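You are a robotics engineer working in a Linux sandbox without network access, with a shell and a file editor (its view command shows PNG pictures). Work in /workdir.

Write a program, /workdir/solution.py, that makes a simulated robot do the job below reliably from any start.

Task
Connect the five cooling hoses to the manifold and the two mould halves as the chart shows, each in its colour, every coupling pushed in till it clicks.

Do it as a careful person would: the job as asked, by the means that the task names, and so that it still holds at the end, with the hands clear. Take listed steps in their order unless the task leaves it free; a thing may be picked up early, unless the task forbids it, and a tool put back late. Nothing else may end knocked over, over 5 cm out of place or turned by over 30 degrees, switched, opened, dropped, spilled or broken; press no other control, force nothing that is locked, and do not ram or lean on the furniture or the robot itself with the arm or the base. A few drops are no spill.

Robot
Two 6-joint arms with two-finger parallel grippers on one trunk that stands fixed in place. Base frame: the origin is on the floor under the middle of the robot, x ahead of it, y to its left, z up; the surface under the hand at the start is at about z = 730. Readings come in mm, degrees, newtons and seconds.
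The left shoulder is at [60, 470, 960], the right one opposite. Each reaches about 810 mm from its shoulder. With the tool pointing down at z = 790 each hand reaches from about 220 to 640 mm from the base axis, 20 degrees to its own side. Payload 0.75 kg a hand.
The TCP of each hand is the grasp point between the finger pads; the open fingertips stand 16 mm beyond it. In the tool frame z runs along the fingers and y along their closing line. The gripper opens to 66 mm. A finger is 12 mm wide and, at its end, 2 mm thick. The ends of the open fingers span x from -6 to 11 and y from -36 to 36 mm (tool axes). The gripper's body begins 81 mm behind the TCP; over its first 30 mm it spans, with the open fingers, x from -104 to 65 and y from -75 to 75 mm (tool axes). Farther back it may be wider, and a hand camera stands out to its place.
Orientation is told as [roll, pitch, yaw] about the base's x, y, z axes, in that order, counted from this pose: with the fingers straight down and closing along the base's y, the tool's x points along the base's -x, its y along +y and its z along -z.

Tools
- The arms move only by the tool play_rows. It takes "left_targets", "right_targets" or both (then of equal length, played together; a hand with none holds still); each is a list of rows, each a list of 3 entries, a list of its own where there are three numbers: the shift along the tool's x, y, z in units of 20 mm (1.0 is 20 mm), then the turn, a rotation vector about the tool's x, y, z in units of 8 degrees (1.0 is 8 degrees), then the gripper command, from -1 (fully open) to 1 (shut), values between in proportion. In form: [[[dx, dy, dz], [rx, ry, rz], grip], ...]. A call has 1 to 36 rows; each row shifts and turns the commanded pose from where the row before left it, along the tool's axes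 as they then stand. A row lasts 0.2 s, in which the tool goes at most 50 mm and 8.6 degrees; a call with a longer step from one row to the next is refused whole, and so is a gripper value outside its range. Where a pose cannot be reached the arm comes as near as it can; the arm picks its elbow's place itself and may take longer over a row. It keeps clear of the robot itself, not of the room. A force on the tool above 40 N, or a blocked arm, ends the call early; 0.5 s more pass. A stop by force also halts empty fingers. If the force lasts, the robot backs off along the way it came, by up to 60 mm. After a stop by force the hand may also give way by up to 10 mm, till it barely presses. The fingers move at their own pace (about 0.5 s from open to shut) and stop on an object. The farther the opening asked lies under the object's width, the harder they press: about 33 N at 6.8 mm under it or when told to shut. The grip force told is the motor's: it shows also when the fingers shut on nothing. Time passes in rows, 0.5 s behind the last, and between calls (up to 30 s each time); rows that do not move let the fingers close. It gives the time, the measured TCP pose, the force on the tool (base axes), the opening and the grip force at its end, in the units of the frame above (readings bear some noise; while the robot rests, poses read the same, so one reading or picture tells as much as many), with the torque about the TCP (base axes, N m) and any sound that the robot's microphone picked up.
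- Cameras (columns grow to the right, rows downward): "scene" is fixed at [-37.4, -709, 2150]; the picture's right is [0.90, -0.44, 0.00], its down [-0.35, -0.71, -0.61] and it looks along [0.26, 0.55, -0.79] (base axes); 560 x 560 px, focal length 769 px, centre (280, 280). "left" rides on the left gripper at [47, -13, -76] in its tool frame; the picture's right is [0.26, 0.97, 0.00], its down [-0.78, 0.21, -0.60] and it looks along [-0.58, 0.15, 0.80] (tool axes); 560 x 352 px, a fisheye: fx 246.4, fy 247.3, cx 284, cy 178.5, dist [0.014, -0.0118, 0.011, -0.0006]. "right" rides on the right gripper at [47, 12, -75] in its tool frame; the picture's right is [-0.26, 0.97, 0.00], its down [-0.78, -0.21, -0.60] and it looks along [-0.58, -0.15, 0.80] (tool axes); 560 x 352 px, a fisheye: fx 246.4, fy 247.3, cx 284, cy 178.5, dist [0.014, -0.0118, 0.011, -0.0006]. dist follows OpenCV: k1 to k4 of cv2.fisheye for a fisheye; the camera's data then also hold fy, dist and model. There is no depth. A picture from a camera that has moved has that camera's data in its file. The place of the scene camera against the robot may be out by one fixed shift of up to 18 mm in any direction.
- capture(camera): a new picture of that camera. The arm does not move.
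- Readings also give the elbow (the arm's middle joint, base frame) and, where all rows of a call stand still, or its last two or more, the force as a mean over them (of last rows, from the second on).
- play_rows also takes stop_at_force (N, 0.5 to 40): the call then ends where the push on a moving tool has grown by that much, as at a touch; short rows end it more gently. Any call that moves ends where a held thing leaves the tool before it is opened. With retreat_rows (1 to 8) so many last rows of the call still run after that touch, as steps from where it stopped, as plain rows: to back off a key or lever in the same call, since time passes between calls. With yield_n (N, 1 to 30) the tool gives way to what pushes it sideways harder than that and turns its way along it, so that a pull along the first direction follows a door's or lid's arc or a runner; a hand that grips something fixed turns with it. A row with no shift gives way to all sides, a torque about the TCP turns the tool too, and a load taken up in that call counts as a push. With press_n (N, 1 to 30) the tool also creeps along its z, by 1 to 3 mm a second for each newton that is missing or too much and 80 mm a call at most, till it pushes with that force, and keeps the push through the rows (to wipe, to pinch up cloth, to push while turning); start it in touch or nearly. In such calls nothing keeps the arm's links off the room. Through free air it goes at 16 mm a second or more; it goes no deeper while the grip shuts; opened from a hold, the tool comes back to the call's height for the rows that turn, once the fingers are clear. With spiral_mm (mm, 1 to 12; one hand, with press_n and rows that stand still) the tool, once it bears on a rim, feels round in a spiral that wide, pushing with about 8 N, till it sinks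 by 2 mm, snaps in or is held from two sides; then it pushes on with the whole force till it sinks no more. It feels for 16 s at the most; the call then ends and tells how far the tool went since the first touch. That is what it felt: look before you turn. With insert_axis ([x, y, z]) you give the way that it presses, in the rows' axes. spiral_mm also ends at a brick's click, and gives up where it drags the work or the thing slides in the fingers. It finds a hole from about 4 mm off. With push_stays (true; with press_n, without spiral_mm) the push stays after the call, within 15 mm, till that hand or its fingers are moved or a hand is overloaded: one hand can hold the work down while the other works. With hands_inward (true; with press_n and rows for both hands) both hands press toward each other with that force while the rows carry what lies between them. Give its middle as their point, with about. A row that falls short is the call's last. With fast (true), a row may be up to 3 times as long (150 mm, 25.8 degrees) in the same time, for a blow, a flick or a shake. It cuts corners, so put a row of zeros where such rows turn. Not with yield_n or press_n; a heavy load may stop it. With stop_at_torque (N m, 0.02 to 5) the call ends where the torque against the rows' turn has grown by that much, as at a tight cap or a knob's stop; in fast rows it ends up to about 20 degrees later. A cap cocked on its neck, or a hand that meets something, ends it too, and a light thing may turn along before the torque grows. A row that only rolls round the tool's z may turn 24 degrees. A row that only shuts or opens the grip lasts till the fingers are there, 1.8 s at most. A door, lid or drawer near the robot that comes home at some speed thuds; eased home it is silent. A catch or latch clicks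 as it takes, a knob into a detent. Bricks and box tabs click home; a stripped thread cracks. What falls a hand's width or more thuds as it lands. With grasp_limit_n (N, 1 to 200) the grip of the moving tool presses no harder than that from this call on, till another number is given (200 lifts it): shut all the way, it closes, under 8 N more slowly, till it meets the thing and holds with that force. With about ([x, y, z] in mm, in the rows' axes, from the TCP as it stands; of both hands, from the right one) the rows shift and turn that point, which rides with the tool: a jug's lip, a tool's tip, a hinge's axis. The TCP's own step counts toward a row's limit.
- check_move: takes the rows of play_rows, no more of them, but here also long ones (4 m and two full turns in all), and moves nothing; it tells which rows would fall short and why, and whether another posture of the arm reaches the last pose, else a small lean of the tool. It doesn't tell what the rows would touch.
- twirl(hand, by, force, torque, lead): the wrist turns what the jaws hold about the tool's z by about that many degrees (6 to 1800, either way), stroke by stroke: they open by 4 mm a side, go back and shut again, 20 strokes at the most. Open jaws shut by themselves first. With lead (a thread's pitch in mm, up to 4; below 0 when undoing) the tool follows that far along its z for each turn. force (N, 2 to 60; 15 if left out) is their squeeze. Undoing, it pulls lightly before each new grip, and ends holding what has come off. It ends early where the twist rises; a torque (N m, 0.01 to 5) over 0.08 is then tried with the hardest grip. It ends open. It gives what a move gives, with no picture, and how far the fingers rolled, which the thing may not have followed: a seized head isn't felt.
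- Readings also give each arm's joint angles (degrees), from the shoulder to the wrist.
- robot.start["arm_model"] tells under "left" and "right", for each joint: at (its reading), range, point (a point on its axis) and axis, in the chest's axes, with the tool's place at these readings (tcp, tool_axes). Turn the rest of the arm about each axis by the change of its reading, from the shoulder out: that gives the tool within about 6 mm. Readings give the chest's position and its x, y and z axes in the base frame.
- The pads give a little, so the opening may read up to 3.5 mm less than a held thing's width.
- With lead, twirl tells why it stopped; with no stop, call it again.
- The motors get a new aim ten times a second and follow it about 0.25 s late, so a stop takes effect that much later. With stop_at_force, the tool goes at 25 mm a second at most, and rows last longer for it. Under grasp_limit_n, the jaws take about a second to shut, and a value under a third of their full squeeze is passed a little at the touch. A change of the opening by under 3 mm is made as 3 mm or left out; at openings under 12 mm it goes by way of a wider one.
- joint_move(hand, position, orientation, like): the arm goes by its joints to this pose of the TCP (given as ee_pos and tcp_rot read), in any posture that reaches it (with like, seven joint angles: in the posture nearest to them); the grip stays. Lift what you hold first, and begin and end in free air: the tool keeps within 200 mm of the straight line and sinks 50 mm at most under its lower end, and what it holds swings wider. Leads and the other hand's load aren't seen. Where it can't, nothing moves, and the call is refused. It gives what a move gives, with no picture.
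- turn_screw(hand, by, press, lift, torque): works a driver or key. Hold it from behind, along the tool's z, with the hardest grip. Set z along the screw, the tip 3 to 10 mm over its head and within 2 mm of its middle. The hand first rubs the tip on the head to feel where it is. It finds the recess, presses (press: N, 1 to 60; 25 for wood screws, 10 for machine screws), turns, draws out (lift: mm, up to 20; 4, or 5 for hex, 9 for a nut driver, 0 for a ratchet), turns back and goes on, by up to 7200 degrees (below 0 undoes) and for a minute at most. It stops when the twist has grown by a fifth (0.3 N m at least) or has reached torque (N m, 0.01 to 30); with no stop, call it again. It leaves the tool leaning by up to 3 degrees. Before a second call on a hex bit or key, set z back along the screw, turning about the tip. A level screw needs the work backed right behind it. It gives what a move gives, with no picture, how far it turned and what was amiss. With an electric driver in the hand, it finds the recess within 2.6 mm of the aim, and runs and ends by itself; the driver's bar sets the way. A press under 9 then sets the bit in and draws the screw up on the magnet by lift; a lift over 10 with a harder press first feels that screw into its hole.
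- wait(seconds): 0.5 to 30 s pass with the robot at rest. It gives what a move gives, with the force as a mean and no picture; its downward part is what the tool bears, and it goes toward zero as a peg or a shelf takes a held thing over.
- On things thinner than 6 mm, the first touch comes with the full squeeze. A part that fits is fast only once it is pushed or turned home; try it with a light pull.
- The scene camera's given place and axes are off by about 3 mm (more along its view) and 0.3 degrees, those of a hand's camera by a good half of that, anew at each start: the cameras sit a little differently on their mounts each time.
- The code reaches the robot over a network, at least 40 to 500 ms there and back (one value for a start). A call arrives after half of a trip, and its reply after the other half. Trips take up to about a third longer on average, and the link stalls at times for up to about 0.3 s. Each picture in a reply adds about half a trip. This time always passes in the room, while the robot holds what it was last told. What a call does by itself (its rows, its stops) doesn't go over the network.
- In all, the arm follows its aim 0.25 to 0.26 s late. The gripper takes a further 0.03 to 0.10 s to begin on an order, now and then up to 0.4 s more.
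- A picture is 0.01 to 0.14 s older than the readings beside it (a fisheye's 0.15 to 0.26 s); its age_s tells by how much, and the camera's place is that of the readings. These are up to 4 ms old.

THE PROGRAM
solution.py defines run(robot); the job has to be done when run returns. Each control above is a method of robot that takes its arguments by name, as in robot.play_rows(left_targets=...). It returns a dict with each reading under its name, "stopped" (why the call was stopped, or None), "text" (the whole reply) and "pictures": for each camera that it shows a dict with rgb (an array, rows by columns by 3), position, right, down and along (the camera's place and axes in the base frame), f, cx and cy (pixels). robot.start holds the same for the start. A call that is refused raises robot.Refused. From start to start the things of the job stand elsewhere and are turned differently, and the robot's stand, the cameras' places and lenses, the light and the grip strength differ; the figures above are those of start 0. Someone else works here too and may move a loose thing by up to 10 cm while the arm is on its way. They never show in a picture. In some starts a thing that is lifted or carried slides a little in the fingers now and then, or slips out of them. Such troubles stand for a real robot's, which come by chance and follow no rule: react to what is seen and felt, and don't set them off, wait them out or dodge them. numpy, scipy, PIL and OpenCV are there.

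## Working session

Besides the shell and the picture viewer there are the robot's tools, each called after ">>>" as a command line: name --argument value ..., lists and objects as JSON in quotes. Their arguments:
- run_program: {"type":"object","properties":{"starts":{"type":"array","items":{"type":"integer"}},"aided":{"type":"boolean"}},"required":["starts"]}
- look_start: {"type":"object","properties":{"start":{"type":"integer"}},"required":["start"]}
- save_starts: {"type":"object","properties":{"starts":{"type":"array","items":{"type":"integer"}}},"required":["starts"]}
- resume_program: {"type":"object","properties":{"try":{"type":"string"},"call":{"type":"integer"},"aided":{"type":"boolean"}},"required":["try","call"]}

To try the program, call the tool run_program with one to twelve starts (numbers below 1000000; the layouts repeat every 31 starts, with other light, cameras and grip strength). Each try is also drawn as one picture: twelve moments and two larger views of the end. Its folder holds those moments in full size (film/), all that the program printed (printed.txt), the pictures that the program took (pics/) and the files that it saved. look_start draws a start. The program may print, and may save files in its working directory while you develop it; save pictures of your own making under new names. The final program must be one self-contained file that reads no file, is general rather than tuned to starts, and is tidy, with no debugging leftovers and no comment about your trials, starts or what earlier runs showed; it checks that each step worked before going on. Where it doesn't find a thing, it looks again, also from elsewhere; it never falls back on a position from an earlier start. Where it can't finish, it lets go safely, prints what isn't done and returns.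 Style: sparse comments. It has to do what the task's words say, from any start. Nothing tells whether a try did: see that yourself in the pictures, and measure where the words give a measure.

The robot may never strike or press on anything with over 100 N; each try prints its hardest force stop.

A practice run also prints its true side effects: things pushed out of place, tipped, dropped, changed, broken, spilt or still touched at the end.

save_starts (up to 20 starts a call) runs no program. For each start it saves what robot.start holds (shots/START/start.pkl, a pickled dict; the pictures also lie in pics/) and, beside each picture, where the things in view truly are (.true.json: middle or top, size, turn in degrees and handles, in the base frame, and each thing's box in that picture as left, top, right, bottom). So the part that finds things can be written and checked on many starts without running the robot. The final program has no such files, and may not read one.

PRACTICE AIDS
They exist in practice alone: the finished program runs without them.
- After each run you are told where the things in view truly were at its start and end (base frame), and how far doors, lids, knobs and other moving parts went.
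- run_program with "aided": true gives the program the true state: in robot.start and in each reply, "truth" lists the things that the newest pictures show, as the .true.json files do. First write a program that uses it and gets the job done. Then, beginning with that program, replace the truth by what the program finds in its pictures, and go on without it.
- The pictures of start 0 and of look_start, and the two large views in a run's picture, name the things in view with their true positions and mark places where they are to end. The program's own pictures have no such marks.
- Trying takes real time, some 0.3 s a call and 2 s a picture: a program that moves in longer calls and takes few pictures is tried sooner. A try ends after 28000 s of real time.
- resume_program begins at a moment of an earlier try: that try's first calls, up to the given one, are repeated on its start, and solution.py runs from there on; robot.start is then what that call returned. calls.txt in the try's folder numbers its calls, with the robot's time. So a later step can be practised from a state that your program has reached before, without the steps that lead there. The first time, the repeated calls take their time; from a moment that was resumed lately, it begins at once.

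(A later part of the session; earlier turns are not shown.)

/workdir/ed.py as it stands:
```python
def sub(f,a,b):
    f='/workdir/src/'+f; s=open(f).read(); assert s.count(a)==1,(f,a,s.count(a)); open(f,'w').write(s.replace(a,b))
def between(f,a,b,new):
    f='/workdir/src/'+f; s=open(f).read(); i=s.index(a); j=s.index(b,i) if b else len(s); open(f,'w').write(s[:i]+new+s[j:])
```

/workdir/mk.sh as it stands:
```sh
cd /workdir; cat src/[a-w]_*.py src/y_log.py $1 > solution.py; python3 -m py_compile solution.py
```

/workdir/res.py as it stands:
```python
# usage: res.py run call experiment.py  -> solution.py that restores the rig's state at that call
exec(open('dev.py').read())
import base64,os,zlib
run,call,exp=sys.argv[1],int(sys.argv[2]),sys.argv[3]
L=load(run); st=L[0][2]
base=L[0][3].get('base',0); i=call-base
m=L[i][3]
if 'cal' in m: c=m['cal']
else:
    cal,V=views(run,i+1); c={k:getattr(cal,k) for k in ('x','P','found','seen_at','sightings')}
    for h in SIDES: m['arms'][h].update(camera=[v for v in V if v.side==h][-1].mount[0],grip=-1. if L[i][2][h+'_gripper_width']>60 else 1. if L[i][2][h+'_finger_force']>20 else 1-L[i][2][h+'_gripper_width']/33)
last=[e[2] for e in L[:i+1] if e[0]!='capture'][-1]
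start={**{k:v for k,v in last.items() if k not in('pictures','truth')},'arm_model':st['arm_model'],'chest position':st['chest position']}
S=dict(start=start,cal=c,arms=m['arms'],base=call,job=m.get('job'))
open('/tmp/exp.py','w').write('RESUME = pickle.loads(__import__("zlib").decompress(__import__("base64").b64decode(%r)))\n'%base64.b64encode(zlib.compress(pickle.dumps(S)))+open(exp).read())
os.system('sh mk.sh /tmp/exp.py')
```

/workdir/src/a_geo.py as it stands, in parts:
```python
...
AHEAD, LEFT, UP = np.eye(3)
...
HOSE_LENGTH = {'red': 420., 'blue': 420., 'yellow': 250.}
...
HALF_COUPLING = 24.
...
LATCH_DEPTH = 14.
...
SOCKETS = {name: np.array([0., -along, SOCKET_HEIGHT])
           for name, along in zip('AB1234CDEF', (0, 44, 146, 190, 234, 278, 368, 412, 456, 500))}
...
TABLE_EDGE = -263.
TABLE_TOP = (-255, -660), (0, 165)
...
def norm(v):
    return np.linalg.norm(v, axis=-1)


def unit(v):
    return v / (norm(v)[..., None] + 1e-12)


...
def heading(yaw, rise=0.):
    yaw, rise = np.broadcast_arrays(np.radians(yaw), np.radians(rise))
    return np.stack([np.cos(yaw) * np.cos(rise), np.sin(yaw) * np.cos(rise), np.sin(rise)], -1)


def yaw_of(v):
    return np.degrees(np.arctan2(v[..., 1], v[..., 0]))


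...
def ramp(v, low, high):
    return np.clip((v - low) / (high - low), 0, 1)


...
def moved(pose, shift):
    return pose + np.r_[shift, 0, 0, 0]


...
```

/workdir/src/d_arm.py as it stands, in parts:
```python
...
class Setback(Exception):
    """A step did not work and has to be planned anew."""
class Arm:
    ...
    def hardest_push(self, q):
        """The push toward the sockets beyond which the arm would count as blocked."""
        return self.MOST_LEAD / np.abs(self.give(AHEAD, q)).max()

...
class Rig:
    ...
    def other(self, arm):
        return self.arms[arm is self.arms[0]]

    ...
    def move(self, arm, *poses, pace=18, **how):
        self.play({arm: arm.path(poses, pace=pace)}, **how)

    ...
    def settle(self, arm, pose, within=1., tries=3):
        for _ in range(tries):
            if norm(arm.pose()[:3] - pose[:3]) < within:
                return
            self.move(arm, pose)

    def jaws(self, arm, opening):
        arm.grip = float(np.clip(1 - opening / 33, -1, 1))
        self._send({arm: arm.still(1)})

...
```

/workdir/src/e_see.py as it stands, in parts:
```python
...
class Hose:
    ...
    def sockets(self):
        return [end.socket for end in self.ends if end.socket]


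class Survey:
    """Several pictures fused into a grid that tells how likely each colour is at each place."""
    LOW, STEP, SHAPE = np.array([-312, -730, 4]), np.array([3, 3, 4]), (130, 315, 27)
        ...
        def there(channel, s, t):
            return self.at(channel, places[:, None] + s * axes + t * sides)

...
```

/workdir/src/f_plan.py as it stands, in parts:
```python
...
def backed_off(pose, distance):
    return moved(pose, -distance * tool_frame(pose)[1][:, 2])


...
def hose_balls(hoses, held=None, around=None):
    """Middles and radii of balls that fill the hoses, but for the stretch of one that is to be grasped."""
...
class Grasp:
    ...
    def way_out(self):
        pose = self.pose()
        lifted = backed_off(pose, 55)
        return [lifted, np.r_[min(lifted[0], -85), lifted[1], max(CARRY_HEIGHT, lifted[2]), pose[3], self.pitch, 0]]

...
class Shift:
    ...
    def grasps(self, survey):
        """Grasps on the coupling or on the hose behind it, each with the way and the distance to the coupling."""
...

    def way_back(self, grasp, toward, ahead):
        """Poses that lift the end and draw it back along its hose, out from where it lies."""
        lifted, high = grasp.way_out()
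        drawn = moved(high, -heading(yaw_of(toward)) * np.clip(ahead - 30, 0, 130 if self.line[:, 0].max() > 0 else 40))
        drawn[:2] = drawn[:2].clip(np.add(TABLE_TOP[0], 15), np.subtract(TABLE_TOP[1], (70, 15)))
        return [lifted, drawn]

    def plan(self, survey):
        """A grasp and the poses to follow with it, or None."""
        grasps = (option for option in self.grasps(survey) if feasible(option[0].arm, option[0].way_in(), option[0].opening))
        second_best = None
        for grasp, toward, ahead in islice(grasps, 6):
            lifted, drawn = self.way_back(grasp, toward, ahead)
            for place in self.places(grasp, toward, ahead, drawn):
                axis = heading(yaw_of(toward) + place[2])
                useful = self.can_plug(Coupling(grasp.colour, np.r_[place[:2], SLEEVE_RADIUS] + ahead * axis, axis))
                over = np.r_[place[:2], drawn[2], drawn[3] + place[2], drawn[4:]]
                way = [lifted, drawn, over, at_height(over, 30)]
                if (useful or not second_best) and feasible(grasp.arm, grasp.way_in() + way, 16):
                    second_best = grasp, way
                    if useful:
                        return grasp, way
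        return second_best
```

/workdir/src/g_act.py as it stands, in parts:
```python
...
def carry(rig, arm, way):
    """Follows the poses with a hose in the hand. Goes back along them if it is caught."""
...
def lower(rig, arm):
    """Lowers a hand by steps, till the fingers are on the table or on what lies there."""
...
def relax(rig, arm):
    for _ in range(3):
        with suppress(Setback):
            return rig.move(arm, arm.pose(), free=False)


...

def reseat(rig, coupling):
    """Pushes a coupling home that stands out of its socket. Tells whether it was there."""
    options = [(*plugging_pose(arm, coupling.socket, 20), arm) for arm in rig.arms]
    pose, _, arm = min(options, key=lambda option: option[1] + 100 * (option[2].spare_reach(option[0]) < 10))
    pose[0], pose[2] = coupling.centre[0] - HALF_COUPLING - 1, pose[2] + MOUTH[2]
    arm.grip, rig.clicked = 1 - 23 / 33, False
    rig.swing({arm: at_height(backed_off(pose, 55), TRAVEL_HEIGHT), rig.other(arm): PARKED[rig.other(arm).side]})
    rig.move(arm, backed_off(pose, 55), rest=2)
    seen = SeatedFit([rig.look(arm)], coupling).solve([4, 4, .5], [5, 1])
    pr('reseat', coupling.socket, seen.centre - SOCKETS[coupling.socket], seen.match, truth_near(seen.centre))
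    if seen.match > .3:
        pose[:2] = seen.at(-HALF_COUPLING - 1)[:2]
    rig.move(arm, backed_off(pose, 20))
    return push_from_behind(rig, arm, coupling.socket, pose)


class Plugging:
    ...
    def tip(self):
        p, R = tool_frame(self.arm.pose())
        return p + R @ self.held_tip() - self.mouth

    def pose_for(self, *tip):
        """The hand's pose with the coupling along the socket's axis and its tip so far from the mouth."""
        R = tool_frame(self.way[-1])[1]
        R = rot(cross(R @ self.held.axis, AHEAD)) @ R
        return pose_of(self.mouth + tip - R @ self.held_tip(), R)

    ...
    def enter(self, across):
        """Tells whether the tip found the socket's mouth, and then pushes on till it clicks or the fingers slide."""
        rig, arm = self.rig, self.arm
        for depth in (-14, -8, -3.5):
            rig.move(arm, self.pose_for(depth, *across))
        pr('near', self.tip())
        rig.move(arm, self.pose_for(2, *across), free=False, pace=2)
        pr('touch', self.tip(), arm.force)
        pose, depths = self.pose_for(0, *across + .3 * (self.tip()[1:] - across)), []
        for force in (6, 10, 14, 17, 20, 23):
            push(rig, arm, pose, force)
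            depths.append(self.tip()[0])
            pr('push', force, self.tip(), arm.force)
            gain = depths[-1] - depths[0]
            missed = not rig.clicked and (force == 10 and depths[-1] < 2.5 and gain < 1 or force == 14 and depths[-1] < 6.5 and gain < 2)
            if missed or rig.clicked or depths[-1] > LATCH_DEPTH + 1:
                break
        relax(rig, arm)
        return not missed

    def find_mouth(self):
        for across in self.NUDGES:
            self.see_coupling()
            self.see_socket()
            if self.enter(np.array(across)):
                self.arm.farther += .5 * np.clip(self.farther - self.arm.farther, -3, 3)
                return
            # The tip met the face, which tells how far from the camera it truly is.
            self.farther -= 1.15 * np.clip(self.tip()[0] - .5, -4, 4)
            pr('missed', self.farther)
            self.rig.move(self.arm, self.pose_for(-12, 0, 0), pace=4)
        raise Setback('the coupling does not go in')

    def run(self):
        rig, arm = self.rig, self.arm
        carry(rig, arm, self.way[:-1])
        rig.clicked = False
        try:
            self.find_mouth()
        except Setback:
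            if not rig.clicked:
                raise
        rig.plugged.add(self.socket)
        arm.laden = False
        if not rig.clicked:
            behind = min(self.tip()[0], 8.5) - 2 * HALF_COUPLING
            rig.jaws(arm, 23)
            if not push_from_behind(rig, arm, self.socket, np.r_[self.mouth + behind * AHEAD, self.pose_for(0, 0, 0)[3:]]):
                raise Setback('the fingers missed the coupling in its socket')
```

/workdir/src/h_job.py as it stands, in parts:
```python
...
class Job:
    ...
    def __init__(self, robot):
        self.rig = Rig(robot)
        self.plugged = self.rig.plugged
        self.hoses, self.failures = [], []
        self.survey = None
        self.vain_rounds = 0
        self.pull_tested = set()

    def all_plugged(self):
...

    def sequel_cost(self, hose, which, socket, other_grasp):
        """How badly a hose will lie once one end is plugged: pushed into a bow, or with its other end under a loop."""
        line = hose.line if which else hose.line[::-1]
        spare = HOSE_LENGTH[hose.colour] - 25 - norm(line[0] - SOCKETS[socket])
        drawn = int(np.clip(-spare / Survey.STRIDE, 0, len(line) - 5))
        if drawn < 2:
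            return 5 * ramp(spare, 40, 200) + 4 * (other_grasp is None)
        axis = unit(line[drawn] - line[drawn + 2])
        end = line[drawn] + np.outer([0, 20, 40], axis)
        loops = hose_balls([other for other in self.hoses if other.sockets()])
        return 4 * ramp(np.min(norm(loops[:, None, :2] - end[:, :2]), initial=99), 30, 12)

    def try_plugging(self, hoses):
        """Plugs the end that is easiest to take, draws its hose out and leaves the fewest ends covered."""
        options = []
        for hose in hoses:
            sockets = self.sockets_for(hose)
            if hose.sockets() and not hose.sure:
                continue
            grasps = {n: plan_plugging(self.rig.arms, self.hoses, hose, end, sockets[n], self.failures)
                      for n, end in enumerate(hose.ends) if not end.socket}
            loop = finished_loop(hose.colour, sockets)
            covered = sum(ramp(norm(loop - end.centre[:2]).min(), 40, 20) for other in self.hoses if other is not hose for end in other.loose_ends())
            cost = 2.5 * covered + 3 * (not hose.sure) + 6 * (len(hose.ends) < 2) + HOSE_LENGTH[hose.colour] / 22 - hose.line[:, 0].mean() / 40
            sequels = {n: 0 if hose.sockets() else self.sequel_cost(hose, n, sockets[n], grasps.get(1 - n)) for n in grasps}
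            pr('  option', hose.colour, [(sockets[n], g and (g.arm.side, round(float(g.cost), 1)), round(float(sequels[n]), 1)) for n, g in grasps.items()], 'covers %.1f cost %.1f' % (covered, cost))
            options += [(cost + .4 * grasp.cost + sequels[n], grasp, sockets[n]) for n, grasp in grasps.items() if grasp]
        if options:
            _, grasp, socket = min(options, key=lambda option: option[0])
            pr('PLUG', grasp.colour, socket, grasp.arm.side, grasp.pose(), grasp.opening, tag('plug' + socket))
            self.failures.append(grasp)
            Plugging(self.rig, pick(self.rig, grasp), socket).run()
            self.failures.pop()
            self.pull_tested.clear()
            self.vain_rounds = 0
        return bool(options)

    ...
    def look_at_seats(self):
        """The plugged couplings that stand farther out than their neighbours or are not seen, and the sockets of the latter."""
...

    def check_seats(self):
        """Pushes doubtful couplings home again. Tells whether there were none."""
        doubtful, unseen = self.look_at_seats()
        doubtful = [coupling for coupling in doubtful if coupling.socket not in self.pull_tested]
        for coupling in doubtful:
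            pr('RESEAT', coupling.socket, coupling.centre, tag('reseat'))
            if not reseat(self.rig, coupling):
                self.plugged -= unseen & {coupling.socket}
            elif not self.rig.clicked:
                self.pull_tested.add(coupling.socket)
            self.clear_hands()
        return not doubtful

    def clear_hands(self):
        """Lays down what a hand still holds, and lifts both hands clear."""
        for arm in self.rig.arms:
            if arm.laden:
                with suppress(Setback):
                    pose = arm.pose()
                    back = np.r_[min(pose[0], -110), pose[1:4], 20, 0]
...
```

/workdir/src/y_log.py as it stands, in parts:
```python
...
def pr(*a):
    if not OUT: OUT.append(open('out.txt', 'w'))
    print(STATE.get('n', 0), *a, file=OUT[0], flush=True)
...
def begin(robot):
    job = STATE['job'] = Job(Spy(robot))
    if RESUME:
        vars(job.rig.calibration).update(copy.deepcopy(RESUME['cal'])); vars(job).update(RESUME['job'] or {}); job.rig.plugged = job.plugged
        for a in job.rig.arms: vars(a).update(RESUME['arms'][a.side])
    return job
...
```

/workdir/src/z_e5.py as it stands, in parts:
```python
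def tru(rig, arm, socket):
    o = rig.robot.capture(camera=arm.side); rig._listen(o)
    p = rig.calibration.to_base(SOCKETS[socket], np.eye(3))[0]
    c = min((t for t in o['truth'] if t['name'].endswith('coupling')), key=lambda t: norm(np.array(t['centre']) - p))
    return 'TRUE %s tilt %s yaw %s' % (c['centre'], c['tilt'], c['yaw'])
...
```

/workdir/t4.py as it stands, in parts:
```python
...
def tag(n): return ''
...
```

```bash
cd /workdir; cat runs/021_start0/out.txt | cut -c1-200
```

```text
372 start [ -28.9 -277.5   45.1   -0.3   20.    -8.1] TRUE [483.0, 95.0, 777.0] tilt 90 yaw -91.0 [511.2  93.6 775.3]
374 push 6 [ 2.4 -0.7 -0.6 -0.6  0.2  0.2] [-9.3  2.1 -3.8] TRUE [485.0, 94.0, 776.0] tilt 89 yaw -104.0
376 push 10 [ 5.2 -0.4  0.6 -0.9  0.5  0.2] [-12.6   1.1  -4. ] TRUE [488.0, 95.0, 776.0] tilt 87 yaw -120.0
378 push 14 [ 7.7 -0.4  1.6 -0.9  0.4  0.5] [-18.6   4.9  -4.7] TRUE [490.0, 95.0, 777.0] tilt 84 yaw -141.0
380 push 17 [ 8.1 -0.7  1.2 -0.9  0.4  0.5] [-24.4   6.   -0.7] TRUE [490.0, 95.0, 777.0] tilt 84 yaw -139.0
382 push 20 [ 9.4 -0.5  1.5 -1.4  0.4  1. ] [-25.4   6.6  -5.4] TRUE [490.0, 95.0, 777.0] tilt 84 yaw -145.0
384 push 23 [12.7 -0.8  1.8 -1.3  0.8  1. ] [-24.4   3.8  -2.6] TRUE [490.0, 95.0, 777.0] tilt 84 yaw -147.0
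386 relax [12.9 -0.3  1.9 -1.   0.4  1.3] TRUE [490.0, 95.0, 777.0] tilt 84 yaw -148.0
388 open [19.3 -0.7  5.3 -1.1  1.2  0.5] TRUE [490.0, 94.0, 775.0] tilt 91 yaw -77.0
394 ferrule 8.6 [ 0.5 -0.4  0.4 -0.2  0.4 -0.1] TRUE [490.0, 94.0, 775.0] tilt 91 yaw -77.0
396 push 10 [ 1.5  0.8  1.4 -0.2  0.1  0.2] [-13.1   3.6  -2.5] TRUE [491.0, 95.0, 775.0] tilt 89 yaw -101.0
398 push 16 [ 3.   0.4  2.8 -0.6  0.4  0.4] [-17.9   3.7  -3.7] TRUE [492.0, 94.0, 776.0] tilt 87 yaw -116.0
400 push 20 [ 3.3  0.4  2.9 -1.1  0.4  0.7] [-21.3   3.6  -4.3] TRUE [492.0, 94.0, 776.0] tilt 87 yaw -119.0
402 push 23 [ 3.4 -0.   3.4 -0.7  0.7  0.6] [-24.8   4.5  -2.2] TRUE [493.0, 94.0, 776.0] tilt 86 yaw -120.0
404 push 26 [ 3.7 -0.1  3.7 -1.   0.7  0.8] [-24.2   1.7  -5. ] TRUE [493.0, 94.0, 776.0] tilt 86 yaw -122.0
406 bias 0 -3 [ 3.9 -0.5  3.3 -1.   0.7  0.6] [-26.2   6.7   3.1] TRUE [493.0, 94.0, 776.0] tilt 87 yaw -113.0
407    ** None snap
408 bias 0 -6 [ 8.6  0.   1.5 -0.8  1.   0.1] [-24.8   5.6   3. ] TRUE [497.0, 94.0, 775.0] tilt 90 yaw -93.0
```

```bash
cd /workdir && cat > e6.sh <<'E'
# e6.sh dy dz centre rz ry
cat > /tmp/z_e6.py <<X
$(sed -n 1,5p src/z_e5.py)
def push(rig, arm, pose, force):
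    pose = np.r_[arm.pose()[0] + 1, pose[1:]]
    t = np.radians(np.arange(0, 360, 45))
    steps = np.c_[t / 4, force * $5 * np.sin(t), force * ($3 + $4 * np.cos(t))]
    with suppress(Setback):
        rig.move(arm, *[moved(pose, step) for step in steps[1:-1]], moved(pose, steps.mean(0)), free=False, force=min(force, arm.hardest_push(arm.q)) * AHEAD)
def run(robot):
    job = begin(robot); rig = job.rig; arm = rig.arms[0]; S = '4'
    rig.clicked = False
    ref = arm.pose(); pose = moved(ref, (0, $1, $2))
    for force in (6, 10, 14, 17, 20, 23):
        push(rig, arm, pose, force); pr('push', force, (arm.pose() - ref)[:3], arm.force, tru(rig, arm, S))
        if rig.clicked: return
X
python3 res.py 020_start0 371 /tmp/z_e6.py
E
sh e6.sh 0 0 -.1 .2 .1
```

```text
(no output)
```

>>> resume_program --try "020_start0" --call 371 --aided true

```text
start 0: the program ran to its end; ended at 698 s after 10 calls; force stops 0; side effects: ch blue0 b on the floor; ch blue1 b on the floor; ch red3 a is still touched; picture: runs/022_start0/film.png
truly, at the start (base frame, mm): blue hose middle [287.0, 231.0, 734.0]; blue hose coupling middle [290.0, 465.0, 738.0], turned 179.0 degrees; blue hose coupling middle [286.0, -3.0, 738.0], turned 0.0 degrees; blue hose middle [311.0, 121.0, 734.0]; blue hose coupling middle [315.0, 355.0, 738.0], turned 180.0 degrees; blue hose coupling middle [311.0, -113.0, 738.0], turned 0.0 degrees; red hose middle [404.0, 266.0, 735.0]; red hose coupling middle [474.0, 488.0, 738.0], turned 157.0 degrees; red hose coupling middle [364.0, 36.0, 738.0], turned -8.0 degrees; red hose middle [489.0, 193.0, 741.0]; red hose coupling middle [662.0, 286.0, 795.0], turned 94.0 degrees; red hose coupling middle [429.0, -7.0, 738.0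], turned 4.0 degrees; yellow hose middle [411.0, 174.0, 741.0]; yellow hose coupling middle [351.0, 310.0, 738.0], turned -155.0 degrees; yellow hose coupling middle [472.0, 38.0, 738.0], turned 23.0 degrees; green riser block middle [320.0, -345.0, 755.0], turned -90.0 degrees
truly, at the end (base frame, mm): blue hose middle [189.0, 368.0, 19.0]; blue hose coupling middle [120.0, 148.0, 55.0], turned 11.0 degrees; blue hose middle [191.0, 302.0, 26.0]; blue hose coupling middle [146.0, 75.0, 55.0], turned 161.0 degrees; red hose middle [380.0, 167.0, 753.0]; red hose coupling middle [497.0, 327.0, 775.0], turned 88.0 degrees; red hose coupling middle [382.0, -57.0, 750.0], turned 1.0 degrees; red hose middle [288.0, 85.0, 714.0]; red hose coupling middle [497.0, 94.0, 775.0], turned -92.0 degrees; red hose coupling middle [167.0, 74.0, 543.0], turned -172.0 degrees; yellow hose middle [416.0, -56.0, 762.0]; yellow hose coupling middle [497.0, -38.0, 775.0], turned -93.0 degrees; yellow hose coupling middle [497.0, -83.0, 775.0], turned -88.0 degrees; green riser block middle [320.0, -345.0, 755.0], turned -90.0 degrees; black ejector plate middle [320.0, -468.0, 737.0], turned -90.0 degrees; green riser block middle [410.0, -345.0, 755.0], turned -90.0 degrees
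```

```bash
cd /workdir; cat runs/$(ls runs | tail -1)/out.txt | cut -c1-200
```

```text
373 push 6 [ 3.4 -1.1 -1.2] [-1.  -5.7 -3.6] TRUE [486.0, 94.0, 775.0] tilt 90 yaw -91.0
375 push 10 [ 8.2 -0.7 -1. ] [-0.8 -7.  -3.2] TRUE [491.0, 94.0, 775.0] tilt 90 yaw -96.0
377 push 14 [10.4 -1.1 -2. ] [-10.7  -3.1  -2.3] TRUE [493.0, 94.0, 775.0] tilt 90 yaw -85.0
379 push 17 [11.5 -0.9 -2.3] [-14.2  -4.1  -2. ] TRUE [493.0, 94.0, 774.0] tilt 91 yaw -72.0
380    ** None snap
381 push 20 [15.7 -1.1 -1.7] [-15.   -3.8  -5.4] TRUE [497.0, 94.0, 775.0] tilt 90 yaw -92.0
```

```bash
cd /workdir && sed -i 's|moved(pose, steps.mean(0))|moved(pose, (2, 0, steps[:, 2].mean()))|' e6.sh && sh e6.sh 1.5 2 -.1 .2 .1
```

```text
(no output)
```

>>> resume_program --try "020_start0" --call 371 --aided true

```text
start 0: the program ran to its end; ended at 701 s after 12 calls; force stops 0; side effects: ch blue0 b on the floor; ch blue1 b on the floor; ch red3 a is still touched; picture: runs/023_start0/film.png
truly, at the start (base frame, mm): blue hose middle [287.0, 231.0, 734.0]; blue hose coupling middle [290.0, 465.0, 738.0], turned 179.0 degrees; blue hose coupling middle [286.0, -3.0, 738.0], turned 0.0 degrees; blue hose middle [311.0, 121.0, 734.0]; blue hose coupling middle [315.0, 355.0, 738.0], turned 180.0 degrees; blue hose coupling middle [311.0, -113.0, 738.0], turned 0.0 degrees; red hose middle [404.0, 266.0, 735.0]; red hose coupling middle [474.0, 488.0, 738.0], turned 157.0 degrees; red hose coupling middle [364.0, 36.0, 738.0], turned -8.0 degrees; red hose middle [489.0, 193.0, 741.0]; red hose coupling middle [662.0, 286.0, 795.0], turned 94.0 degrees; red hose coupling middle [429.0, -7.0, 738.0], turned 4.0 degrees; yellow hose middle [411.0, 174.0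, 741.0]; yellow hose coupling middle [351.0, 310.0, 738.0], turned -155.0 degrees; yellow hose coupling middle [472.0, 38.0, 738.0], turned 23.0 degrees; green riser block middle [320.0, -345.0, 755.0], turned -90.0 degrees
truly, at the end (base frame, mm): blue hose middle [189.0, 368.0, 19.0]; blue hose coupling middle [120.0, 148.0, 55.0], turned 11.0 degrees; blue hose middle [191.0, 302.0, 26.0]; blue hose coupling middle [146.0, 75.0, 55.0], turned 161.0 degrees; red hose middle [380.0, 167.0, 753.0]; red hose coupling middle [497.0, 327.0, 775.0], turned 88.0 degrees; red hose coupling middle [382.0, -57.0, 750.0], turned 1.0 degrees; red hose middle [288.0, 85.0, 714.0]; red hose coupling middle [497.0, 94.0, 775.0], turned -102.0 degrees; red hose coupling middle [168.0, 75.0, 543.0], turned -172.0 degrees; yellow hose middle [416.0, -56.0, 762.0]; yellow hose coupling middle [497.0, -38.0, 775.0], turned -93.0 degrees; yellow hose coupling middle [497.0, -83.0, 775.0], turned -88.0 degrees; green riser block middle [320.0, -345.0, 755.0], turned -90.0 degrees; black ejector plate middle [320.0, -468.0, 737.0], turned -90.0 degrees; green riser block middle [410.0, -345.0, 755.0], turned -90.0 degrees
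```

```bash
cd /workdir && cat runs/$(ls runs | tail -1)/out.txt | cut -c1-200; sh e6.sh -1.5 -2.5 -.1 .2 .1
```

```text
373 push 6 [ 2.3 -0.9 -0.5] [-11.7   4.4  -0.6] TRUE [485.0, 94.0, 776.0] tilt 89 yaw -101.0
375 push 10 [ 4.9 -0.4  0.3] [-12.    1.5  -3.9] TRUE [487.0, 95.0, 776.0] tilt 87 yaw -117.0
377 push 14 [ 7.8 -0.3  0.5] [-15.5   0.6  -4.9] TRUE [490.0, 95.0, 776.0] tilt 86 yaw -127.0
379 push 17 [ 9.5 -0.7  0.2] [-14.7  -3.2  -2.2] TRUE [492.0, 95.0, 776.0] tilt 87 yaw -121.0
381 push 20 [11.1 -0.6 -0.3] [-16.4  -3.6  -5. ] TRUE [493.0, 95.0, 776.0] tilt 88 yaw -119.0
382    ** None snap
383 push 23 [16.4 -0.8 -0.8] [-15.8  -5.1  -6. ] TRUE [497.0, 94.0, 775.0] tilt 89 yaw -102.0
```

>>> resume_program --try "020_start0" --call 371 --aided true

```text
start 0: the program ran to its end; ended at 701 s after 12 calls; force stops 0; side effects: ch blue0 b on the floor; ch blue1 b on the floor; ch red3 a is still touched; picture: runs/024_start0/film.png
truly, at the start (base frame, mm): blue hose middle [287.0, 231.0, 734.0]; blue hose coupling middle [290.0, 465.0, 738.0], turned 179.0 degrees; blue hose coupling middle [286.0, -3.0, 738.0], turned 0.0 degrees; blue hose middle [311.0, 121.0, 734.0]; blue hose coupling middle [315.0, 355.0, 738.0], turned 180.0 degrees; blue hose coupling middle [311.0, -113.0, 738.0], turned 0.0 degrees; red hose middle [404.0, 266.0, 735.0]; red hose coupling middle [474.0, 488.0, 738.0], turned 157.0 degrees; red hose coupling middle [364.0, 36.0, 738.0], turned -8.0 degrees; red hose middle [489.0, 193.0, 741.0]; red hose coupling middle [662.0, 286.0, 795.0], turned 94.0 degrees; red hose coupling middle [429.0, -7.0, 738.0], turned 4.0 degrees; yellow hose middle [411.0, 174.0, 741.0]; yellow hose coupling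 middle [351.0, 310.0, 738.0], turned -155.0 degrees; yellow hose coupling middle [472.0, 38.0, 738.0], turned 23.0 degrees; green riser block middle [320.0, -345.0, 755.0], turned -90.0 degrees
truly, at the end (base frame, mm): blue hose middle [189.0, 368.0, 19.0]; blue hose coupling middle [120.0, 148.0, 55.0], turned 11.0 degrees; blue hose middle [191.0, 302.0, 26.0]; blue hose coupling middle [146.0, 75.0, 55.0], turned 161.0 degrees; red hose middle [380.0, 167.0, 753.0]; red hose coupling middle [497.0, 327.0, 775.0], turned 88.0 degrees; red hose coupling middle [382.0, -57.0, 750.0], turned 1.0 degrees; red hose middle [284.0, 85.0, 710.0]; red hose coupling middle [493.0, 94.0, 774.0], turned -63.0 degrees; red hose coupling middle [167.0, 74.0, 538.0], turned -174.0 degrees; yellow hose middle [416.0, -56.0, 762.0]; yellow hose coupling middle [497.0, -38.0, 775.0], turned -93.0 degrees; yellow hose coupling middle [497.0, -83.0, 775.0], turned -88.0 degrees; green riser block middle [320.0, -345.0, 755.0], turned -90.0 degrees; black ejector plate middle [320.0, -468.0, 737.0], turned -90.0 degrees; green riser block middle [410.0, -345.0, 755.0], turned -90.0 degrees
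```

```bash
cd /workdir; cat runs/$(ls runs | tail -1)/out.txt | cut -c1-200
```

```text
373 push 6 [ 4.6 -1.5 -1.6] [-14.    7.2   3.4] TRUE [487.0, 94.0, 775.0] tilt 90 yaw -88.0
375 push 10 [ 9.1 -1.1 -2.4] [-12.2   2.2  -2.8] TRUE [492.0, 94.0, 774.0] tilt 92 yaw -74.0
377 push 14 [10.3 -1.4 -3.4] [-16.9   2.9  -0.6] TRUE [492.0, 94.0, 774.0] tilt 93 yaw -62.0
379 push 17 [12.4 -1.4 -3.8] [-19.9   2.1  -1. ] TRUE [493.0, 94.0, 774.0] tilt 93 yaw -58.0
381 push 20 [15.1 -1.5 -4.3] [-21.5   2.4  -2.9] TRUE [493.0, 94.0, 774.0] tilt 93 yaw -61.0
383 push 23 [20.4 -1.6 -4.1] [-22.2   1.   -3.3] TRUE [493.0, 94.0, 774.0] tilt 93 yaw -63.0
```

```bash
cd /workdir && cat > e6.sh <<'E'
# e6.sh dy dz centre rz ry
cat > /tmp/z_e6.py <<X
$(sed -n 1,5p src/z_e5.py)
def push(rig, arm, pose, force):
    pose = np.r_[arm.pose()[0] + 1, pose[1:]]
    t = np.radians([60, 120, 180, 240, 300, 360])
    steps = np.c_[t / 4, force * $5 * np.sin(t), force * ($3 + $4 * np.cos(t))]
    with suppress(Setback):
        rig.move(arm, *[moved(pose, step) for step in steps], moved(pose, (2, 0, steps[:, 2].mean())), free=False, force=min(force, arm.hardest_push(arm.q)) * AHEAD)
def run(robot):
    job = begin(robot); rig = job.rig; arm = rig.arms[0]; S = '4'
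    rig.clicked = False
    ref = arm.pose(); pose = moved(ref, (0, $1, $2))
    for force in (6, 10, 14, 17, 20, 23):
        push(rig, arm, pose, force); pr('push', force, (arm.pose() - ref)[:3], arm.force, tru(rig, arm, S))
        if force == 6: level = arm.pose()[1:3]; pose[1:3] = level
        pose[1:3] -= .8 * (arm.pose()[1:3] - level)
        if rig.clicked: return
X
python3 res.py 020_start0 371 /tmp/z_e6.py
E
sh e6.sh -1.5 -2.5 -.08 .2 .1
```

```text
(no output)
```

>>> resume_program --try "020_start0" --call 371 --aided true

```text
start 0: the program ran to its end; ended at 698 s after 10 calls; force stops 0; side effects: ch blue0 b on the floor; ch blue1 b on the floor; ch red3 a is still touched; picture: runs/025_start0/film.png
truly, at the start (base frame, mm): blue hose middle [287.0, 231.0, 734.0]; blue hose coupling middle [290.0, 465.0, 738.0], turned 179.0 degrees; blue hose coupling middle [286.0, -3.0, 738.0], turned 0.0 degrees; blue hose middle [311.0, 121.0, 734.0]; blue hose coupling middle [315.0, 355.0, 738.0], turned 180.0 degrees; blue hose coupling middle [311.0, -113.0, 738.0], turned 0.0 degrees; red hose middle [404.0, 266.0, 735.0]; red hose coupling middle [474.0, 488.0, 738.0], turned 157.0 degrees; red hose coupling middle [364.0, 36.0, 738.0], turned -8.0 degrees; red hose middle [489.0, 193.0, 741.0]; red hose coupling middle [662.0, 286.0, 795.0], turned 94.0 degrees; red hose coupling middle [429.0, -7.0, 738.0], turned 4.0 degrees; yellow hose middle [411.0, 174.0, 741.0]; yellow hose coupling middle [351.0, 310.0, 738.0], turned -155.0 degrees; yellow hose coupling middle [472.0, 38.0, 738.0], turned 23.0 degrees; green riser block middle [320.0, -345.0, 755.0], turned -90.0 degrees
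truly, at the end (base frame, mm): blue hose middle [189.0, 368.0, 19.0]; blue hose coupling middle [120.0, 148.0, 55.0], turned 11.0 degrees; blue hose middle [191.0, 302.0, 26.0]; blue hose coupling middle [146.0, 75.0, 55.0], turned 161.0 degrees; red hose middle [380.0, 167.0, 753.0]; red hose coupling middle [497.0, 327.0, 775.0], turned 88.0 degrees; red hose coupling middle [382.0, -57.0, 750.0], turned 1.0 degrees; red hose middle [288.0, 85.0, 714.0]; red hose coupling middle [497.0, 94.0, 775.0], turned -107.0 degrees; red hose coupling middle [168.0, 75.0, 543.0], turned -172.0 degrees; yellow hose middle [416.0, -56.0, 762.0]; yellow hose coupling middle [497.0, -38.0, 775.0], turned -93.0 degrees; yellow hose coupling middle [497.0, -83.0, 775.0], turned -88.0 degrees; green riser block middle [320.0, -345.0, 755.0], turned -90.0 degrees; black ejector plate middle [320.0, -468.0, 737.0], turned -90.0 degrees; green riser block middle [410.0, -345.0, 755.0], turned -90.0 degrees
```

```bash
cd /workdir && cat runs/$(ls runs | tail -1)/out.txt | cut -c1-200; sh e6.sh 1.5 2 -.08 .2 .1
```

```text
373 push 6 [ 4.6 -1.4 -1.8] [-12.5   6.1   3.7] TRUE [487.0, 94.0, 775.0] tilt 91 yaw -85.0
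375 push 10 [ 9.2 -1.1 -1.9] [-15.9   5.9   3.7] TRUE [492.0, 94.0, 775.0] tilt 91 yaw -82.0
377 push 14 [10.3 -1.5 -3.3] [-22.2   7.4   5. ] TRUE [493.0, 94.0, 774.0] tilt 93 yaw -64.0
379 push 17 [11.1 -1.4 -3.1] [-24.    5.6   3.7] TRUE [493.0, 94.0, 774.0] tilt 93 yaw -64.0
380    ** None snap
381 push 20 [17.3 -1.  -1.4] [-24.4   5.6  -1.2] TRUE [497.0, 94.0, 775.0] tilt 89 yaw -107.0
```

>>> resume_program --try "020_start0" --call 371 --aided true

```text
start 0: the program ran to its end; ended at 695 s after 8 calls; force stops 0; side effects: ch blue0 b on the floor; ch blue1 b on the floor; ch red3 a is still touched; picture: runs/026_start0/film.png
truly, at the start (base frame, mm): blue hose middle [287.0, 231.0, 734.0]; blue hose coupling middle [290.0, 465.0, 738.0], turned 179.0 degrees; blue hose coupling middle [286.0, -3.0, 738.0], turned 0.0 degrees; blue hose middle [311.0, 121.0, 734.0]; blue hose coupling middle [315.0, 355.0, 738.0], turned 180.0 degrees; blue hose coupling middle [311.0, -113.0, 738.0], turned 0.0 degrees; red hose middle [404.0, 266.0, 735.0]; red hose coupling middle [474.0, 488.0, 738.0], turned 157.0 degrees; red hose coupling middle [364.0, 36.0, 738.0], turned -8.0 degrees; red hose middle [489.0, 193.0, 741.0]; red hose coupling middle [662.0, 286.0, 795.0], turned 94.0 degrees; red hose coupling middle [429.0, -7.0, 738.0], turned 4.0 degrees; yellow hose middle [411.0, 174.0, 741.0]; yellow hose coupling middle [351.0, 310.0, 738.0], turned -155.0 degrees; yellow hose coupling middle [472.0, 38.0, 738.0], turned 23.0 degrees; green riser block middle [320.0, -345.0, 755.0], turned -90.0 degrees
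truly, at the end (base frame, mm): blue hose middle [189.0, 368.0, 19.0]; blue hose coupling middle [120.0, 148.0, 55.0], turned 11.0 degrees; blue hose middle [191.0, 302.0, 26.0]; blue hose coupling middle [146.0, 75.0, 55.0], turned 161.0 degrees; red hose middle [380.0, 167.0, 753.0]; red hose coupling middle [497.0, 327.0, 775.0], turned 88.0 degrees; red hose coupling middle [382.0, -57.0, 750.0], turned 1.0 degrees; red hose middle [288.0, 85.0, 714.0]; red hose coupling middle [497.0, 94.0, 775.0], turned -105.0 degrees; red hose coupling middle [168.0, 75.0, 543.0], turned -172.0 degrees; yellow hose middle [416.0, -56.0, 762.0]; yellow hose coupling middle [497.0, -38.0, 775.0], turned -93.0 degrees; yellow hose coupling middle [497.0, -83.0, 775.0], turned -88.0 degrees; green riser block middle [320.0, -345.0, 755.0], turned -90.0 degrees; black ejector plate middle [320.0, -468.0, 737.0], turned -90.0 degrees; green riser block middle [410.0, -345.0, 755.0], turned -90.0 degrees
```

```bash
cd /workdir; cat runs/$(ls runs | tail -1)/out.txt | cut -c1-200
```

```text
373 push 6 [ 3.  -0.7 -0.1] [-9.   2.3  0.1] TRUE [486.0, 95.0, 776.0] tilt 88 yaw -107.0
375 push 10 [ 8.7 -0.7 -0.4] [-11.9   2.    2.4] TRUE [491.0, 94.0, 776.0] tilt 88 yaw -106.0
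377 push 14 [10.5 -1.1 -1.9] [-23.1   9.4   2.2] TRUE [493.0, 94.0, 775.0] tilt 90 yaw -87.0
378    ** None snap
379 push 17 [15.  -0.6 -0.9] [-21.2   4.4   0.2] TRUE [497.0, 94.0, 775.0] tilt 89 yaw -105.0
```

```bash
cd /workdir && python3 - <<'E'
from ed import *
between('g_act.py','def push(rig, arm, pose, force):','def reseat(rig, coupling):','''def push(rig, arm, aim, force):
    """Pushes toward the socket while the hand circles about a pose, a little under it, so that the coupling does not jam."""
    aim = np.r_[arm.pose()[0] + 1, aim[1] , aim[2] - .08 * force, aim[3:]]
    circle = [moved(aim, (turn / 4, .1 * force * np.sin(turn), .2 * force * np.cos(turn))) for turn in np.arange(1, 7) * np.pi / 3]
    with suppress(Setback):
        rig.move(arm, *circle, moved(aim, 2 * AHEAD), free=False, force=min(force, arm.hardest_push(arm.q)) * AHEAD)


def push_home(rig, arm, goal, forces):
    """Pushes ever harder till a click is heard or the fingers have slid to the goal, and steers them to stay in line with it."""
    aim = goal.copy()
    for force in forces:
        if rig.clicked or arm.pose()[0] > goal[0]:
            break
        aim[1:3] += .8 * (goal - arm.pose())[1:3]
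        push(rig, arm, aim, force)
        pr('push', force, (arm.pose() - goal)[:3] + 15 * AHEAD, arm.force)
    relax(rig, arm)


def relax(rig, arm):
    for _ in range(3):
        with suppress(Setback):
            return rig.move(arm, arm.pose(), free=False)


def push_from_behind(rig, arm, pose):
    """Takes a coupling behind its sleeve, where it cannot slide, and pushes till it clicks. Tells whether it was there."""
    pose = backed_off(pose, -3)
    rig.move(arm, pose, pace=6)
    rig.settle(arm, pose)
    rig.jaws(arm, 0)
    pr('ferrule', arm.opening, arm.pose() - pose)
    for higher in (.5, -2, 3):
        if arm.opening > 4 and not rig.clicked:
            push_home(rig, arm, moved(pose, (15, 0, higher)), (12, 17, 21, 25, 28))
    return arm.opening > 4


''')
sub('g_act.py',"aim[1] , aim","aim[1], aim")
sub('g_act.py',"return push_from_behind(rig, arm, coupling.socket, pose)","return push_from_behind(rig, arm, pose)")
between('g_act.py',"        pose, depths = self.pose_for(0, *across + .3","    def find_mouth(self):",'''        aim, depths = self.pose_for(LATCH_DEPTH + 1, *across), []
        for force in (6, 10, 13):
            push(rig, arm, aim, force)
            pr('push', force, self.tip(), arm.force)
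            aim[1:3] = arm.pose()[1:3]
            depths.append(self.tip()[0])
            gain = depths[-1] - depths[0]
            if rig.clicked or force > 6 and (depths[-1] > 6.5 or gain > 2):
                push_home(rig, arm, aim, (14, 17, 20, 23))
                return True
            if force > 6 and depths[-1] < 2.5 and gain < 1:
                break
        relax(rig, arm)
        return False

''')
between('g_act.py',"    def run(self):",None,'''    def put_back(self):
        """Lays the coupling down as it lay, but beyond its socket, so that the hose is not pushed toward the table's edge."""
        pose, place = self.arm.pose(), self.way[1].copy()
        side = np.sign(place[3])
        place[1] = side * max(side * place[1], side * pose[1] + 70)
        self.rig.move(self.arm, moved(pose, -20 * AHEAD), self.way[-2], place, pace=10, free=False)

    def run(self):
        rig, arm = self.rig, self.arm
        carry(rig, arm, self.way[:-1])
        rig.clicked = False
        try:
            self.find_mouth()
        except Setback:
            if not rig.clicked:
                self.put_back()
                raise
        rig.plugged.add(self.socket)
        arm.laden = False
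        if not rig.clicked:
            behind = min(self.tip()[0], 8.5) - 2 * HALF_COUPLING
            rig.jaws(arm, 23)
            push_from_behind(rig, arm, np.r_[self.mouth + behind * AHEAD, self.pose_for(0, 0, 0)[3:]])
        if not rig.clicked:
            raise Setback('the coupling did not click')
''')
sub('h_job.py',"        self.pull_tested = set()\n","        self.reseated, self.doubtful = [], []\n")
sub('h_job.py',"self.pull_tested.clear()","self.reseated.clear()")
between('h_job.py',"    def check_seats(self):","            for _ in range(3):\n                if arm.laden or",'''    def check_seats(self):
        """Pushes doubtful couplings home again, twice at the most. Tells whether none was left to push."""
        self.doubtful, unseen = self.look_at_seats()
        couplings = [coupling for coupling in self.doubtful if self.reseated.count(coupling.socket) < 2]
        for coupling in couplings:
            pr('RESEAT', coupling.socket, coupling.centre, tag('reseat'))
            self.reseated.append(coupling.socket)
            if not reseat(self.rig, coupling):
                self.plugged -= unseen & {coupling.socket}
            self.clear_hands()
        return not couplings

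    def clear_hands(self):
        """Lays down what a hand still holds, and lifts both hands clear."""
        for arm in self.rig.arms:
            if arm.laden and arm.opening > 3:
                with suppress(Setback):
                    lower(self.rig, arm)
''')
between('h_job.py',"    def sequel_cost(self","    def try_plugging(self",'''    def sequel_cost(self, hose, which, socket, other_grasp):
        """How badly a hose will lie once one end is plugged: pushed into a bow, or with its other end under a loop."""
        line = hose.line if which else hose.line[::-1]
        length = HOSE_LENGTH[hose.colour]
        pushed = .72 * length - (line[0, 1] - SOCKETS[socket][1]) * np.sign(line[0, 1] - line[-1, 1])
        if pushed > 80 and self.vain_rounds < 5 and any(self.lies_in_front(other) for other in self.hoses if other is not hose):
            return np.inf
        drawn = int(np.clip((norm(line[0] - SOCKETS[socket]) + 25 - length) / Survey.STRIDE, 0, len(line) - 5))
        if drawn < 2 or pushed > 0:
            return 8 * ramp(pushed, -30, 100) + 4 * (other_grasp is None)
        axis = unit(line[drawn] - line[drawn + 2])
        end = line[drawn] + np.outer([0, 20, 40], axis)
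        loops = hose_balls([other for other in self.hoses if other.sockets()])
        return 4 * ramp(np.min(norm(loops[:, None, :2] - end[:, :2]), initial=99), 30, 12)

''')
sub('h_job.py',"any(self.lies_in_front(other) for other in self.hoses if other is not hose)","any(other.may_fall() for other in self.hoses if other is not hose)")
sub('h_job.py',"for n, grasp in grasps.items() if grasp]","for n, grasp in grasps.items() if grasp and sequels[n] < np.inf]")
sub('e_see.py','''        return [end.socket for end in self.ends if end.socket]
''','''        return [end.socket for end in self.ends if end.socket]

    def may_fall(self):
        return not self.sockets() and self.line[:, 0].min() < TABLE_EDGE + 120
''')
between('f_plan.py',"    def way_back(self","    def plan(self, survey)",'''    def way_back(self, grasp, toward, ahead):
        """Poses that lift the end and draw it back along its hose, or straight out from behind the sockets' face."""
        lifted, high = grasp.way_out()
        drawn = moved(high, -heading(yaw_of(toward)) * np.clip(ahead - 30, 0, 40))
        behind = self.line[self.line[:, 0] > 0]
        if self.line[0, 0] > 0:
            drawn[:2] = min(-ahead - 35, drawn[0]), behind[-1, 1]
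        drawn[:2] = drawn[:2].clip(np.add(TABLE_TOP[0], 15), np.subtract(TABLE_TOP[1], (70, 15)))
        return [lifted, drawn]

''')
E
python3 t4.py 020_start0:1 020_start0:2 020_start0:5 020_start0:6 020_start0:11 015_start15:1 015_start22:1 020_start24:1 019_start7:1 2>&1 | cut -c1-200
```

```text
== 020_start0:1
   red True [ -81.8 -376.5   11.6] -86 m1.06 [ 74.  -91.2 104. ]
   red True [-144.9 -333.3   11.1] -98 m1.06 [-35.6 112.7  11.7] 66 m0.99 
   blue True [-193.7  -19.2   11.8] 89 m1.05 [-199.2 -482.9   13.4] -91 m1.05 
   blue True [-218.6   90.    11.6] 90 m1.05 [-222.9 -372.2   12.2] -91 m0.81 
   yellow True [ -38.6 -332.    10.8] -67 m1.07 [-157.1  -63.    11.3] 115 m1.06 
SHIFT red 1 left False [ -42.9 -144.4    7.7   46.9   20.     0. ] 22.0 by [-240.  -109.5   85.    46.9   20.     0. ] to [-165.  -130.    30.    76.9   20.     0. ] 
time 0.8
== 020_start0:2
   red True [-121.5 -387.1   10.8] -89 m1.06 [-62.7  44.7   4. ]
   red True [-144.1 -332.9   11. ] -97 m1.06 [-35.1 113.4  11.6] 66 m0.93 
   blue True [-192.7  -18.1   10. ] 89 m1.06 [-199.  -482.8   12.5] -91 m1.05 
   blue True [-222.7 -372.1   11.7] -91 m1.01 [-217.    91.9   10.6] 89 m1.01 
   yellow True [-107.  -366.9   11.2] -75 m1.06 [-174.7  -80.9   10.7] 101 m1.06 
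  option red [('F', None, 0.0)] covers 1.5 cost 31.7
  option red [('3', ('left', 6.0), 0.7), ('B', ('left', 1.5), 4.1)] covers 1.0 cost 24.2
  option blue [('2', ('left', 1.8), 3.9), ('C', ('right', 4.7), 0.3)] covers 2.8 cost 30.9
  option blue [('1', ('left', 5.1), inf), ('A', ('left', 1.2), 0.0)] covers 1.8 cost 29.1
  option yellow [('E', None, 0.0), ('D', ('left', 9.7), inf)] covers 1.0 cost 17.5
PLUG red 3 left [-143.6 -329.1   10.7  -97.2   19.9    0. ] 21.0 
time 1.9
== 020_start0:5
   red False [-134.9 -394.7   10.3] -98 m1.06 [107.7 -79.4   4. ]
   blue True [-195.   -17.7    9.3] 84 m1.06 [-198.3 -482.6   12. ] -90 m1.06 
   blue True [-217.1   91.7    9.2] 88 m1.05 [-222.1 -372.6   11.4] -90 m1.04 
   yellow True [-181.1  -56.4   10.8] 92 m1.06 [-164.1 -350.9   10.8] -84 m1.06 
SHIFT red 1 left False [ -39.3 -138.6    7.6   40.2   18.9    0. ] 22.0 by [-219.  -109.3   85.    40.2   20.     0. ] to [-150.  -145.    30.    70.2   20.     0. ] 
time 0.7
== 020_start0:6
   red True [-92.1  -7.5  10.9] 69 m1.06 [-191.1 -459.4   12.8] -92 m1.06 
   blue True [-200.   -19.4   10.9] 85 m1.06 [-204.8 -484.6   11.9] -90 m1.05 
   blue True [-217.5   91.5   10.5] 89 m1.05 [-220.  -373.1   11.2] -95 m0.73 
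   yellow True [-196.2 -370.4   14.2] -91 m1.06 [-181.4  -74.7   11. ] 87 m1.06 
  option red [('4', ('left', 1.7), inf), ('F', None, 4.0)] covers 1.9 cost 27.8
  option blue [('2', ('left', 5.7), 8.3), ('C', None, 0.5)] covers 0.0 cost 24.3
  option blue [('A', ('left', 1.2), 4.0), ('1', None, inf)] covers 2.9 cost 31.9
  option yellow [('E', None, 2.5), ('D', ('left', 7.7), inf)] covers 0.0 cost 16.0
PLUG blue 2 left [-199.5  -24.5   13.6   84.8   20.3   20. ] 30.0 
time 1.7
== 020_start0:11
   red True B 0 m1.00 [-104.  -342.6    4. ]
   red True [ -84.4 -359.7    8.3] -39 m1.06 [-35.9 -42.5  41.6]
  option red [] covers 0.0 cost 28.6
  option red [] covers 0.0 cost 28.6
  option red [('F', None, 4.0)] covers 0.0 cost 28.6
False
time 0.6
== 015_start15:1
   red True [-165.4   93.9    8.8] 115 m1.06 [ -63. -321.    4.]
   red True [ -58.6 -456.3    9.5] -90 m1.06 [-62.8   7.6   9.2] 90 m1.06 
   blue True [-109.2 -598.3    9.1] -83 m1.06 [-166.7 -136.5    8.4] 94 m1.06 
   blue True [-216.8 -394.2   10. ] -93 m1.06 [-194.2   70.3    8.3] 87 m1.06 
   yellow True [ -85.9 -365.2   10.5] -91 m1.07 [-81.2 -69.9  10.4] 89 m1.06 
  option red [('B', ('left', 1.2), 7.4)] covers 1.1 cost 30.0
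  option red [('F', None, 0.0), ('4', ('left', 2.9), inf)] covers 1.0 cost 23.1
  option blue [('C', ('right', 4.9), inf), ('2', ('left', 1.1), 0.0)] covers 1.0 cost 25.1
  option blue [('1', ('left', 1.1), inf), ('A', ('left', 1.2), 0.0)] covers 2.0 cost 29.3
  option yellow [('E', ('left', 11.4), 0.0), ('D', None, inf)] covers 1.0 cost 15.9
PLUG yellow E left [ -85.9 -360.9   11.4  -91.3   20.9    7. ] 25.0 
time 2.2
== 015_start22:1
   red True [ -99.  -554.4    9.7] -92 m1.06 [-31.1 -94.1   8. ] 82 m1.06 
   red True [-66.   23.6   7.4] 79 m1.06 [-134.1 -438.9    8.5] -98 m1.06 
   blue True [-163.  -572.4    9.1] -90 m1.06 [-165.6 -105.     9.8] 91 m0.96 
   blue True [-224.4 -355.1    9.1] -100 m1.06 [-142.8  104.5    7.3] 79 m1.03 
   yellow True [ -75.5 -120.1    8.6] 93 m1.07 [  52.7 -325.4   10. ]
SHIFT yellow 1 left False [ -37.4 -286.2   12.7  -46.1   20.2    0. ] 22.0 by [-159.  -313.3   85.   -46.1   20.     0. ] to [-180.  -310.    30.  -106.1   20.     0. ] 
time 0.5
== 020_start24:1
   red True [-39.3   1.9  11.4] 98 m1.06 [ -62.2 -459.5   10.1] -105 m0.54 
   red True [-80.3 131.4  14.3] 81 m0.89 [-143.1 -325.9    6.6] -96 m0.79 
   blue True [-172.6  -70.7   10.8] 92 m0.79 [-163.2 -537.7    6.8] -89 m0.47 
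   blue True [-237.4   50.9   13. ] 91 m0.71 [-225.1 -414.1    4.1] -89 m0.70 
   yellow True [-89.2 -77.3  12. ] 102 m1.06 [  -8.9 -367.3    8.9] -54 m0.97 
  option red [('4', ('left', 3.4), inf), ('F', ('left', 14.7), 0.0)] covers 1.6 cost 23.8
  option red [('B', ('left', 1.2), 4.6), ('3', ('left', 1.1), 0.0)] covers 1.4 cost 25.6
  option blue [('2', ('left', 1.1), 0.5), ('C', ('right', 3.5), 3.6)] covers 1.4 cost 26.8
  option blue [('A', ('left', 5.9), 0.0), ('1', ('left', 4.4), inf)] covers 1.6 cost 29.0
  option yellow [('D', ('left', 5.5), inf), ('E', None, 0.0)] covers 1.0 cost 15.2
PLUG red 3 left [-142.7 -322.     6.3  -96.4   18.9    0. ] 30.0 
time 2.7
== 019_start7:1
   red True [-36.5 -16.3  12. ] 90 m1.06 [ -34.3 -485.5    9.6] -85 m0.49 
   red True [-118.7   -4.5   12.2] 88 m1.06 [-132.6 -468.6   10. ] -92 m1.05 
   blue True [-226.5  -18.7   12.1] 90 m1.05 [-217.7 -483.5    5.1] -89 m0.64 
   blue True [-188.1   14.9   12.6] 90 m1.05 [-177.2 -449.1    5.9] -89 m0.52 
   yellow True [-85.1 -74.5  12.3] 88 m1.06 [ -91.6 -372.1   11.5] -91 m1.06 
  option red [('4', ('left', 3.1), inf), ('F', ('right', 3.6), 0.0)] covers 2.0 cost 25.0
  option red [('B', ('left', 1.1), 0.0), ('3', ('left', 3.1), inf)] covers 1.1 cost 25.1
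  option blue [('2', ('left', 1.1), 3.8), ('C', ('right', 4.7), 0.4)] covers 1.0 cost 27.2
  option blue [('A', ('left', 1.1), 0.0), ('1', ('left', 1.5), inf)] covers 2.0 cost 28.7
  option yellow [('D', ('left', 6.8), inf), ('E', ('left', 11.0), 0.0)] covers 1.6 cost 17.6
PLUG yellow E left [ -91.5 -368.1   11.6  -90.6   25.3    0. ] 30.0 
time 2.6
```

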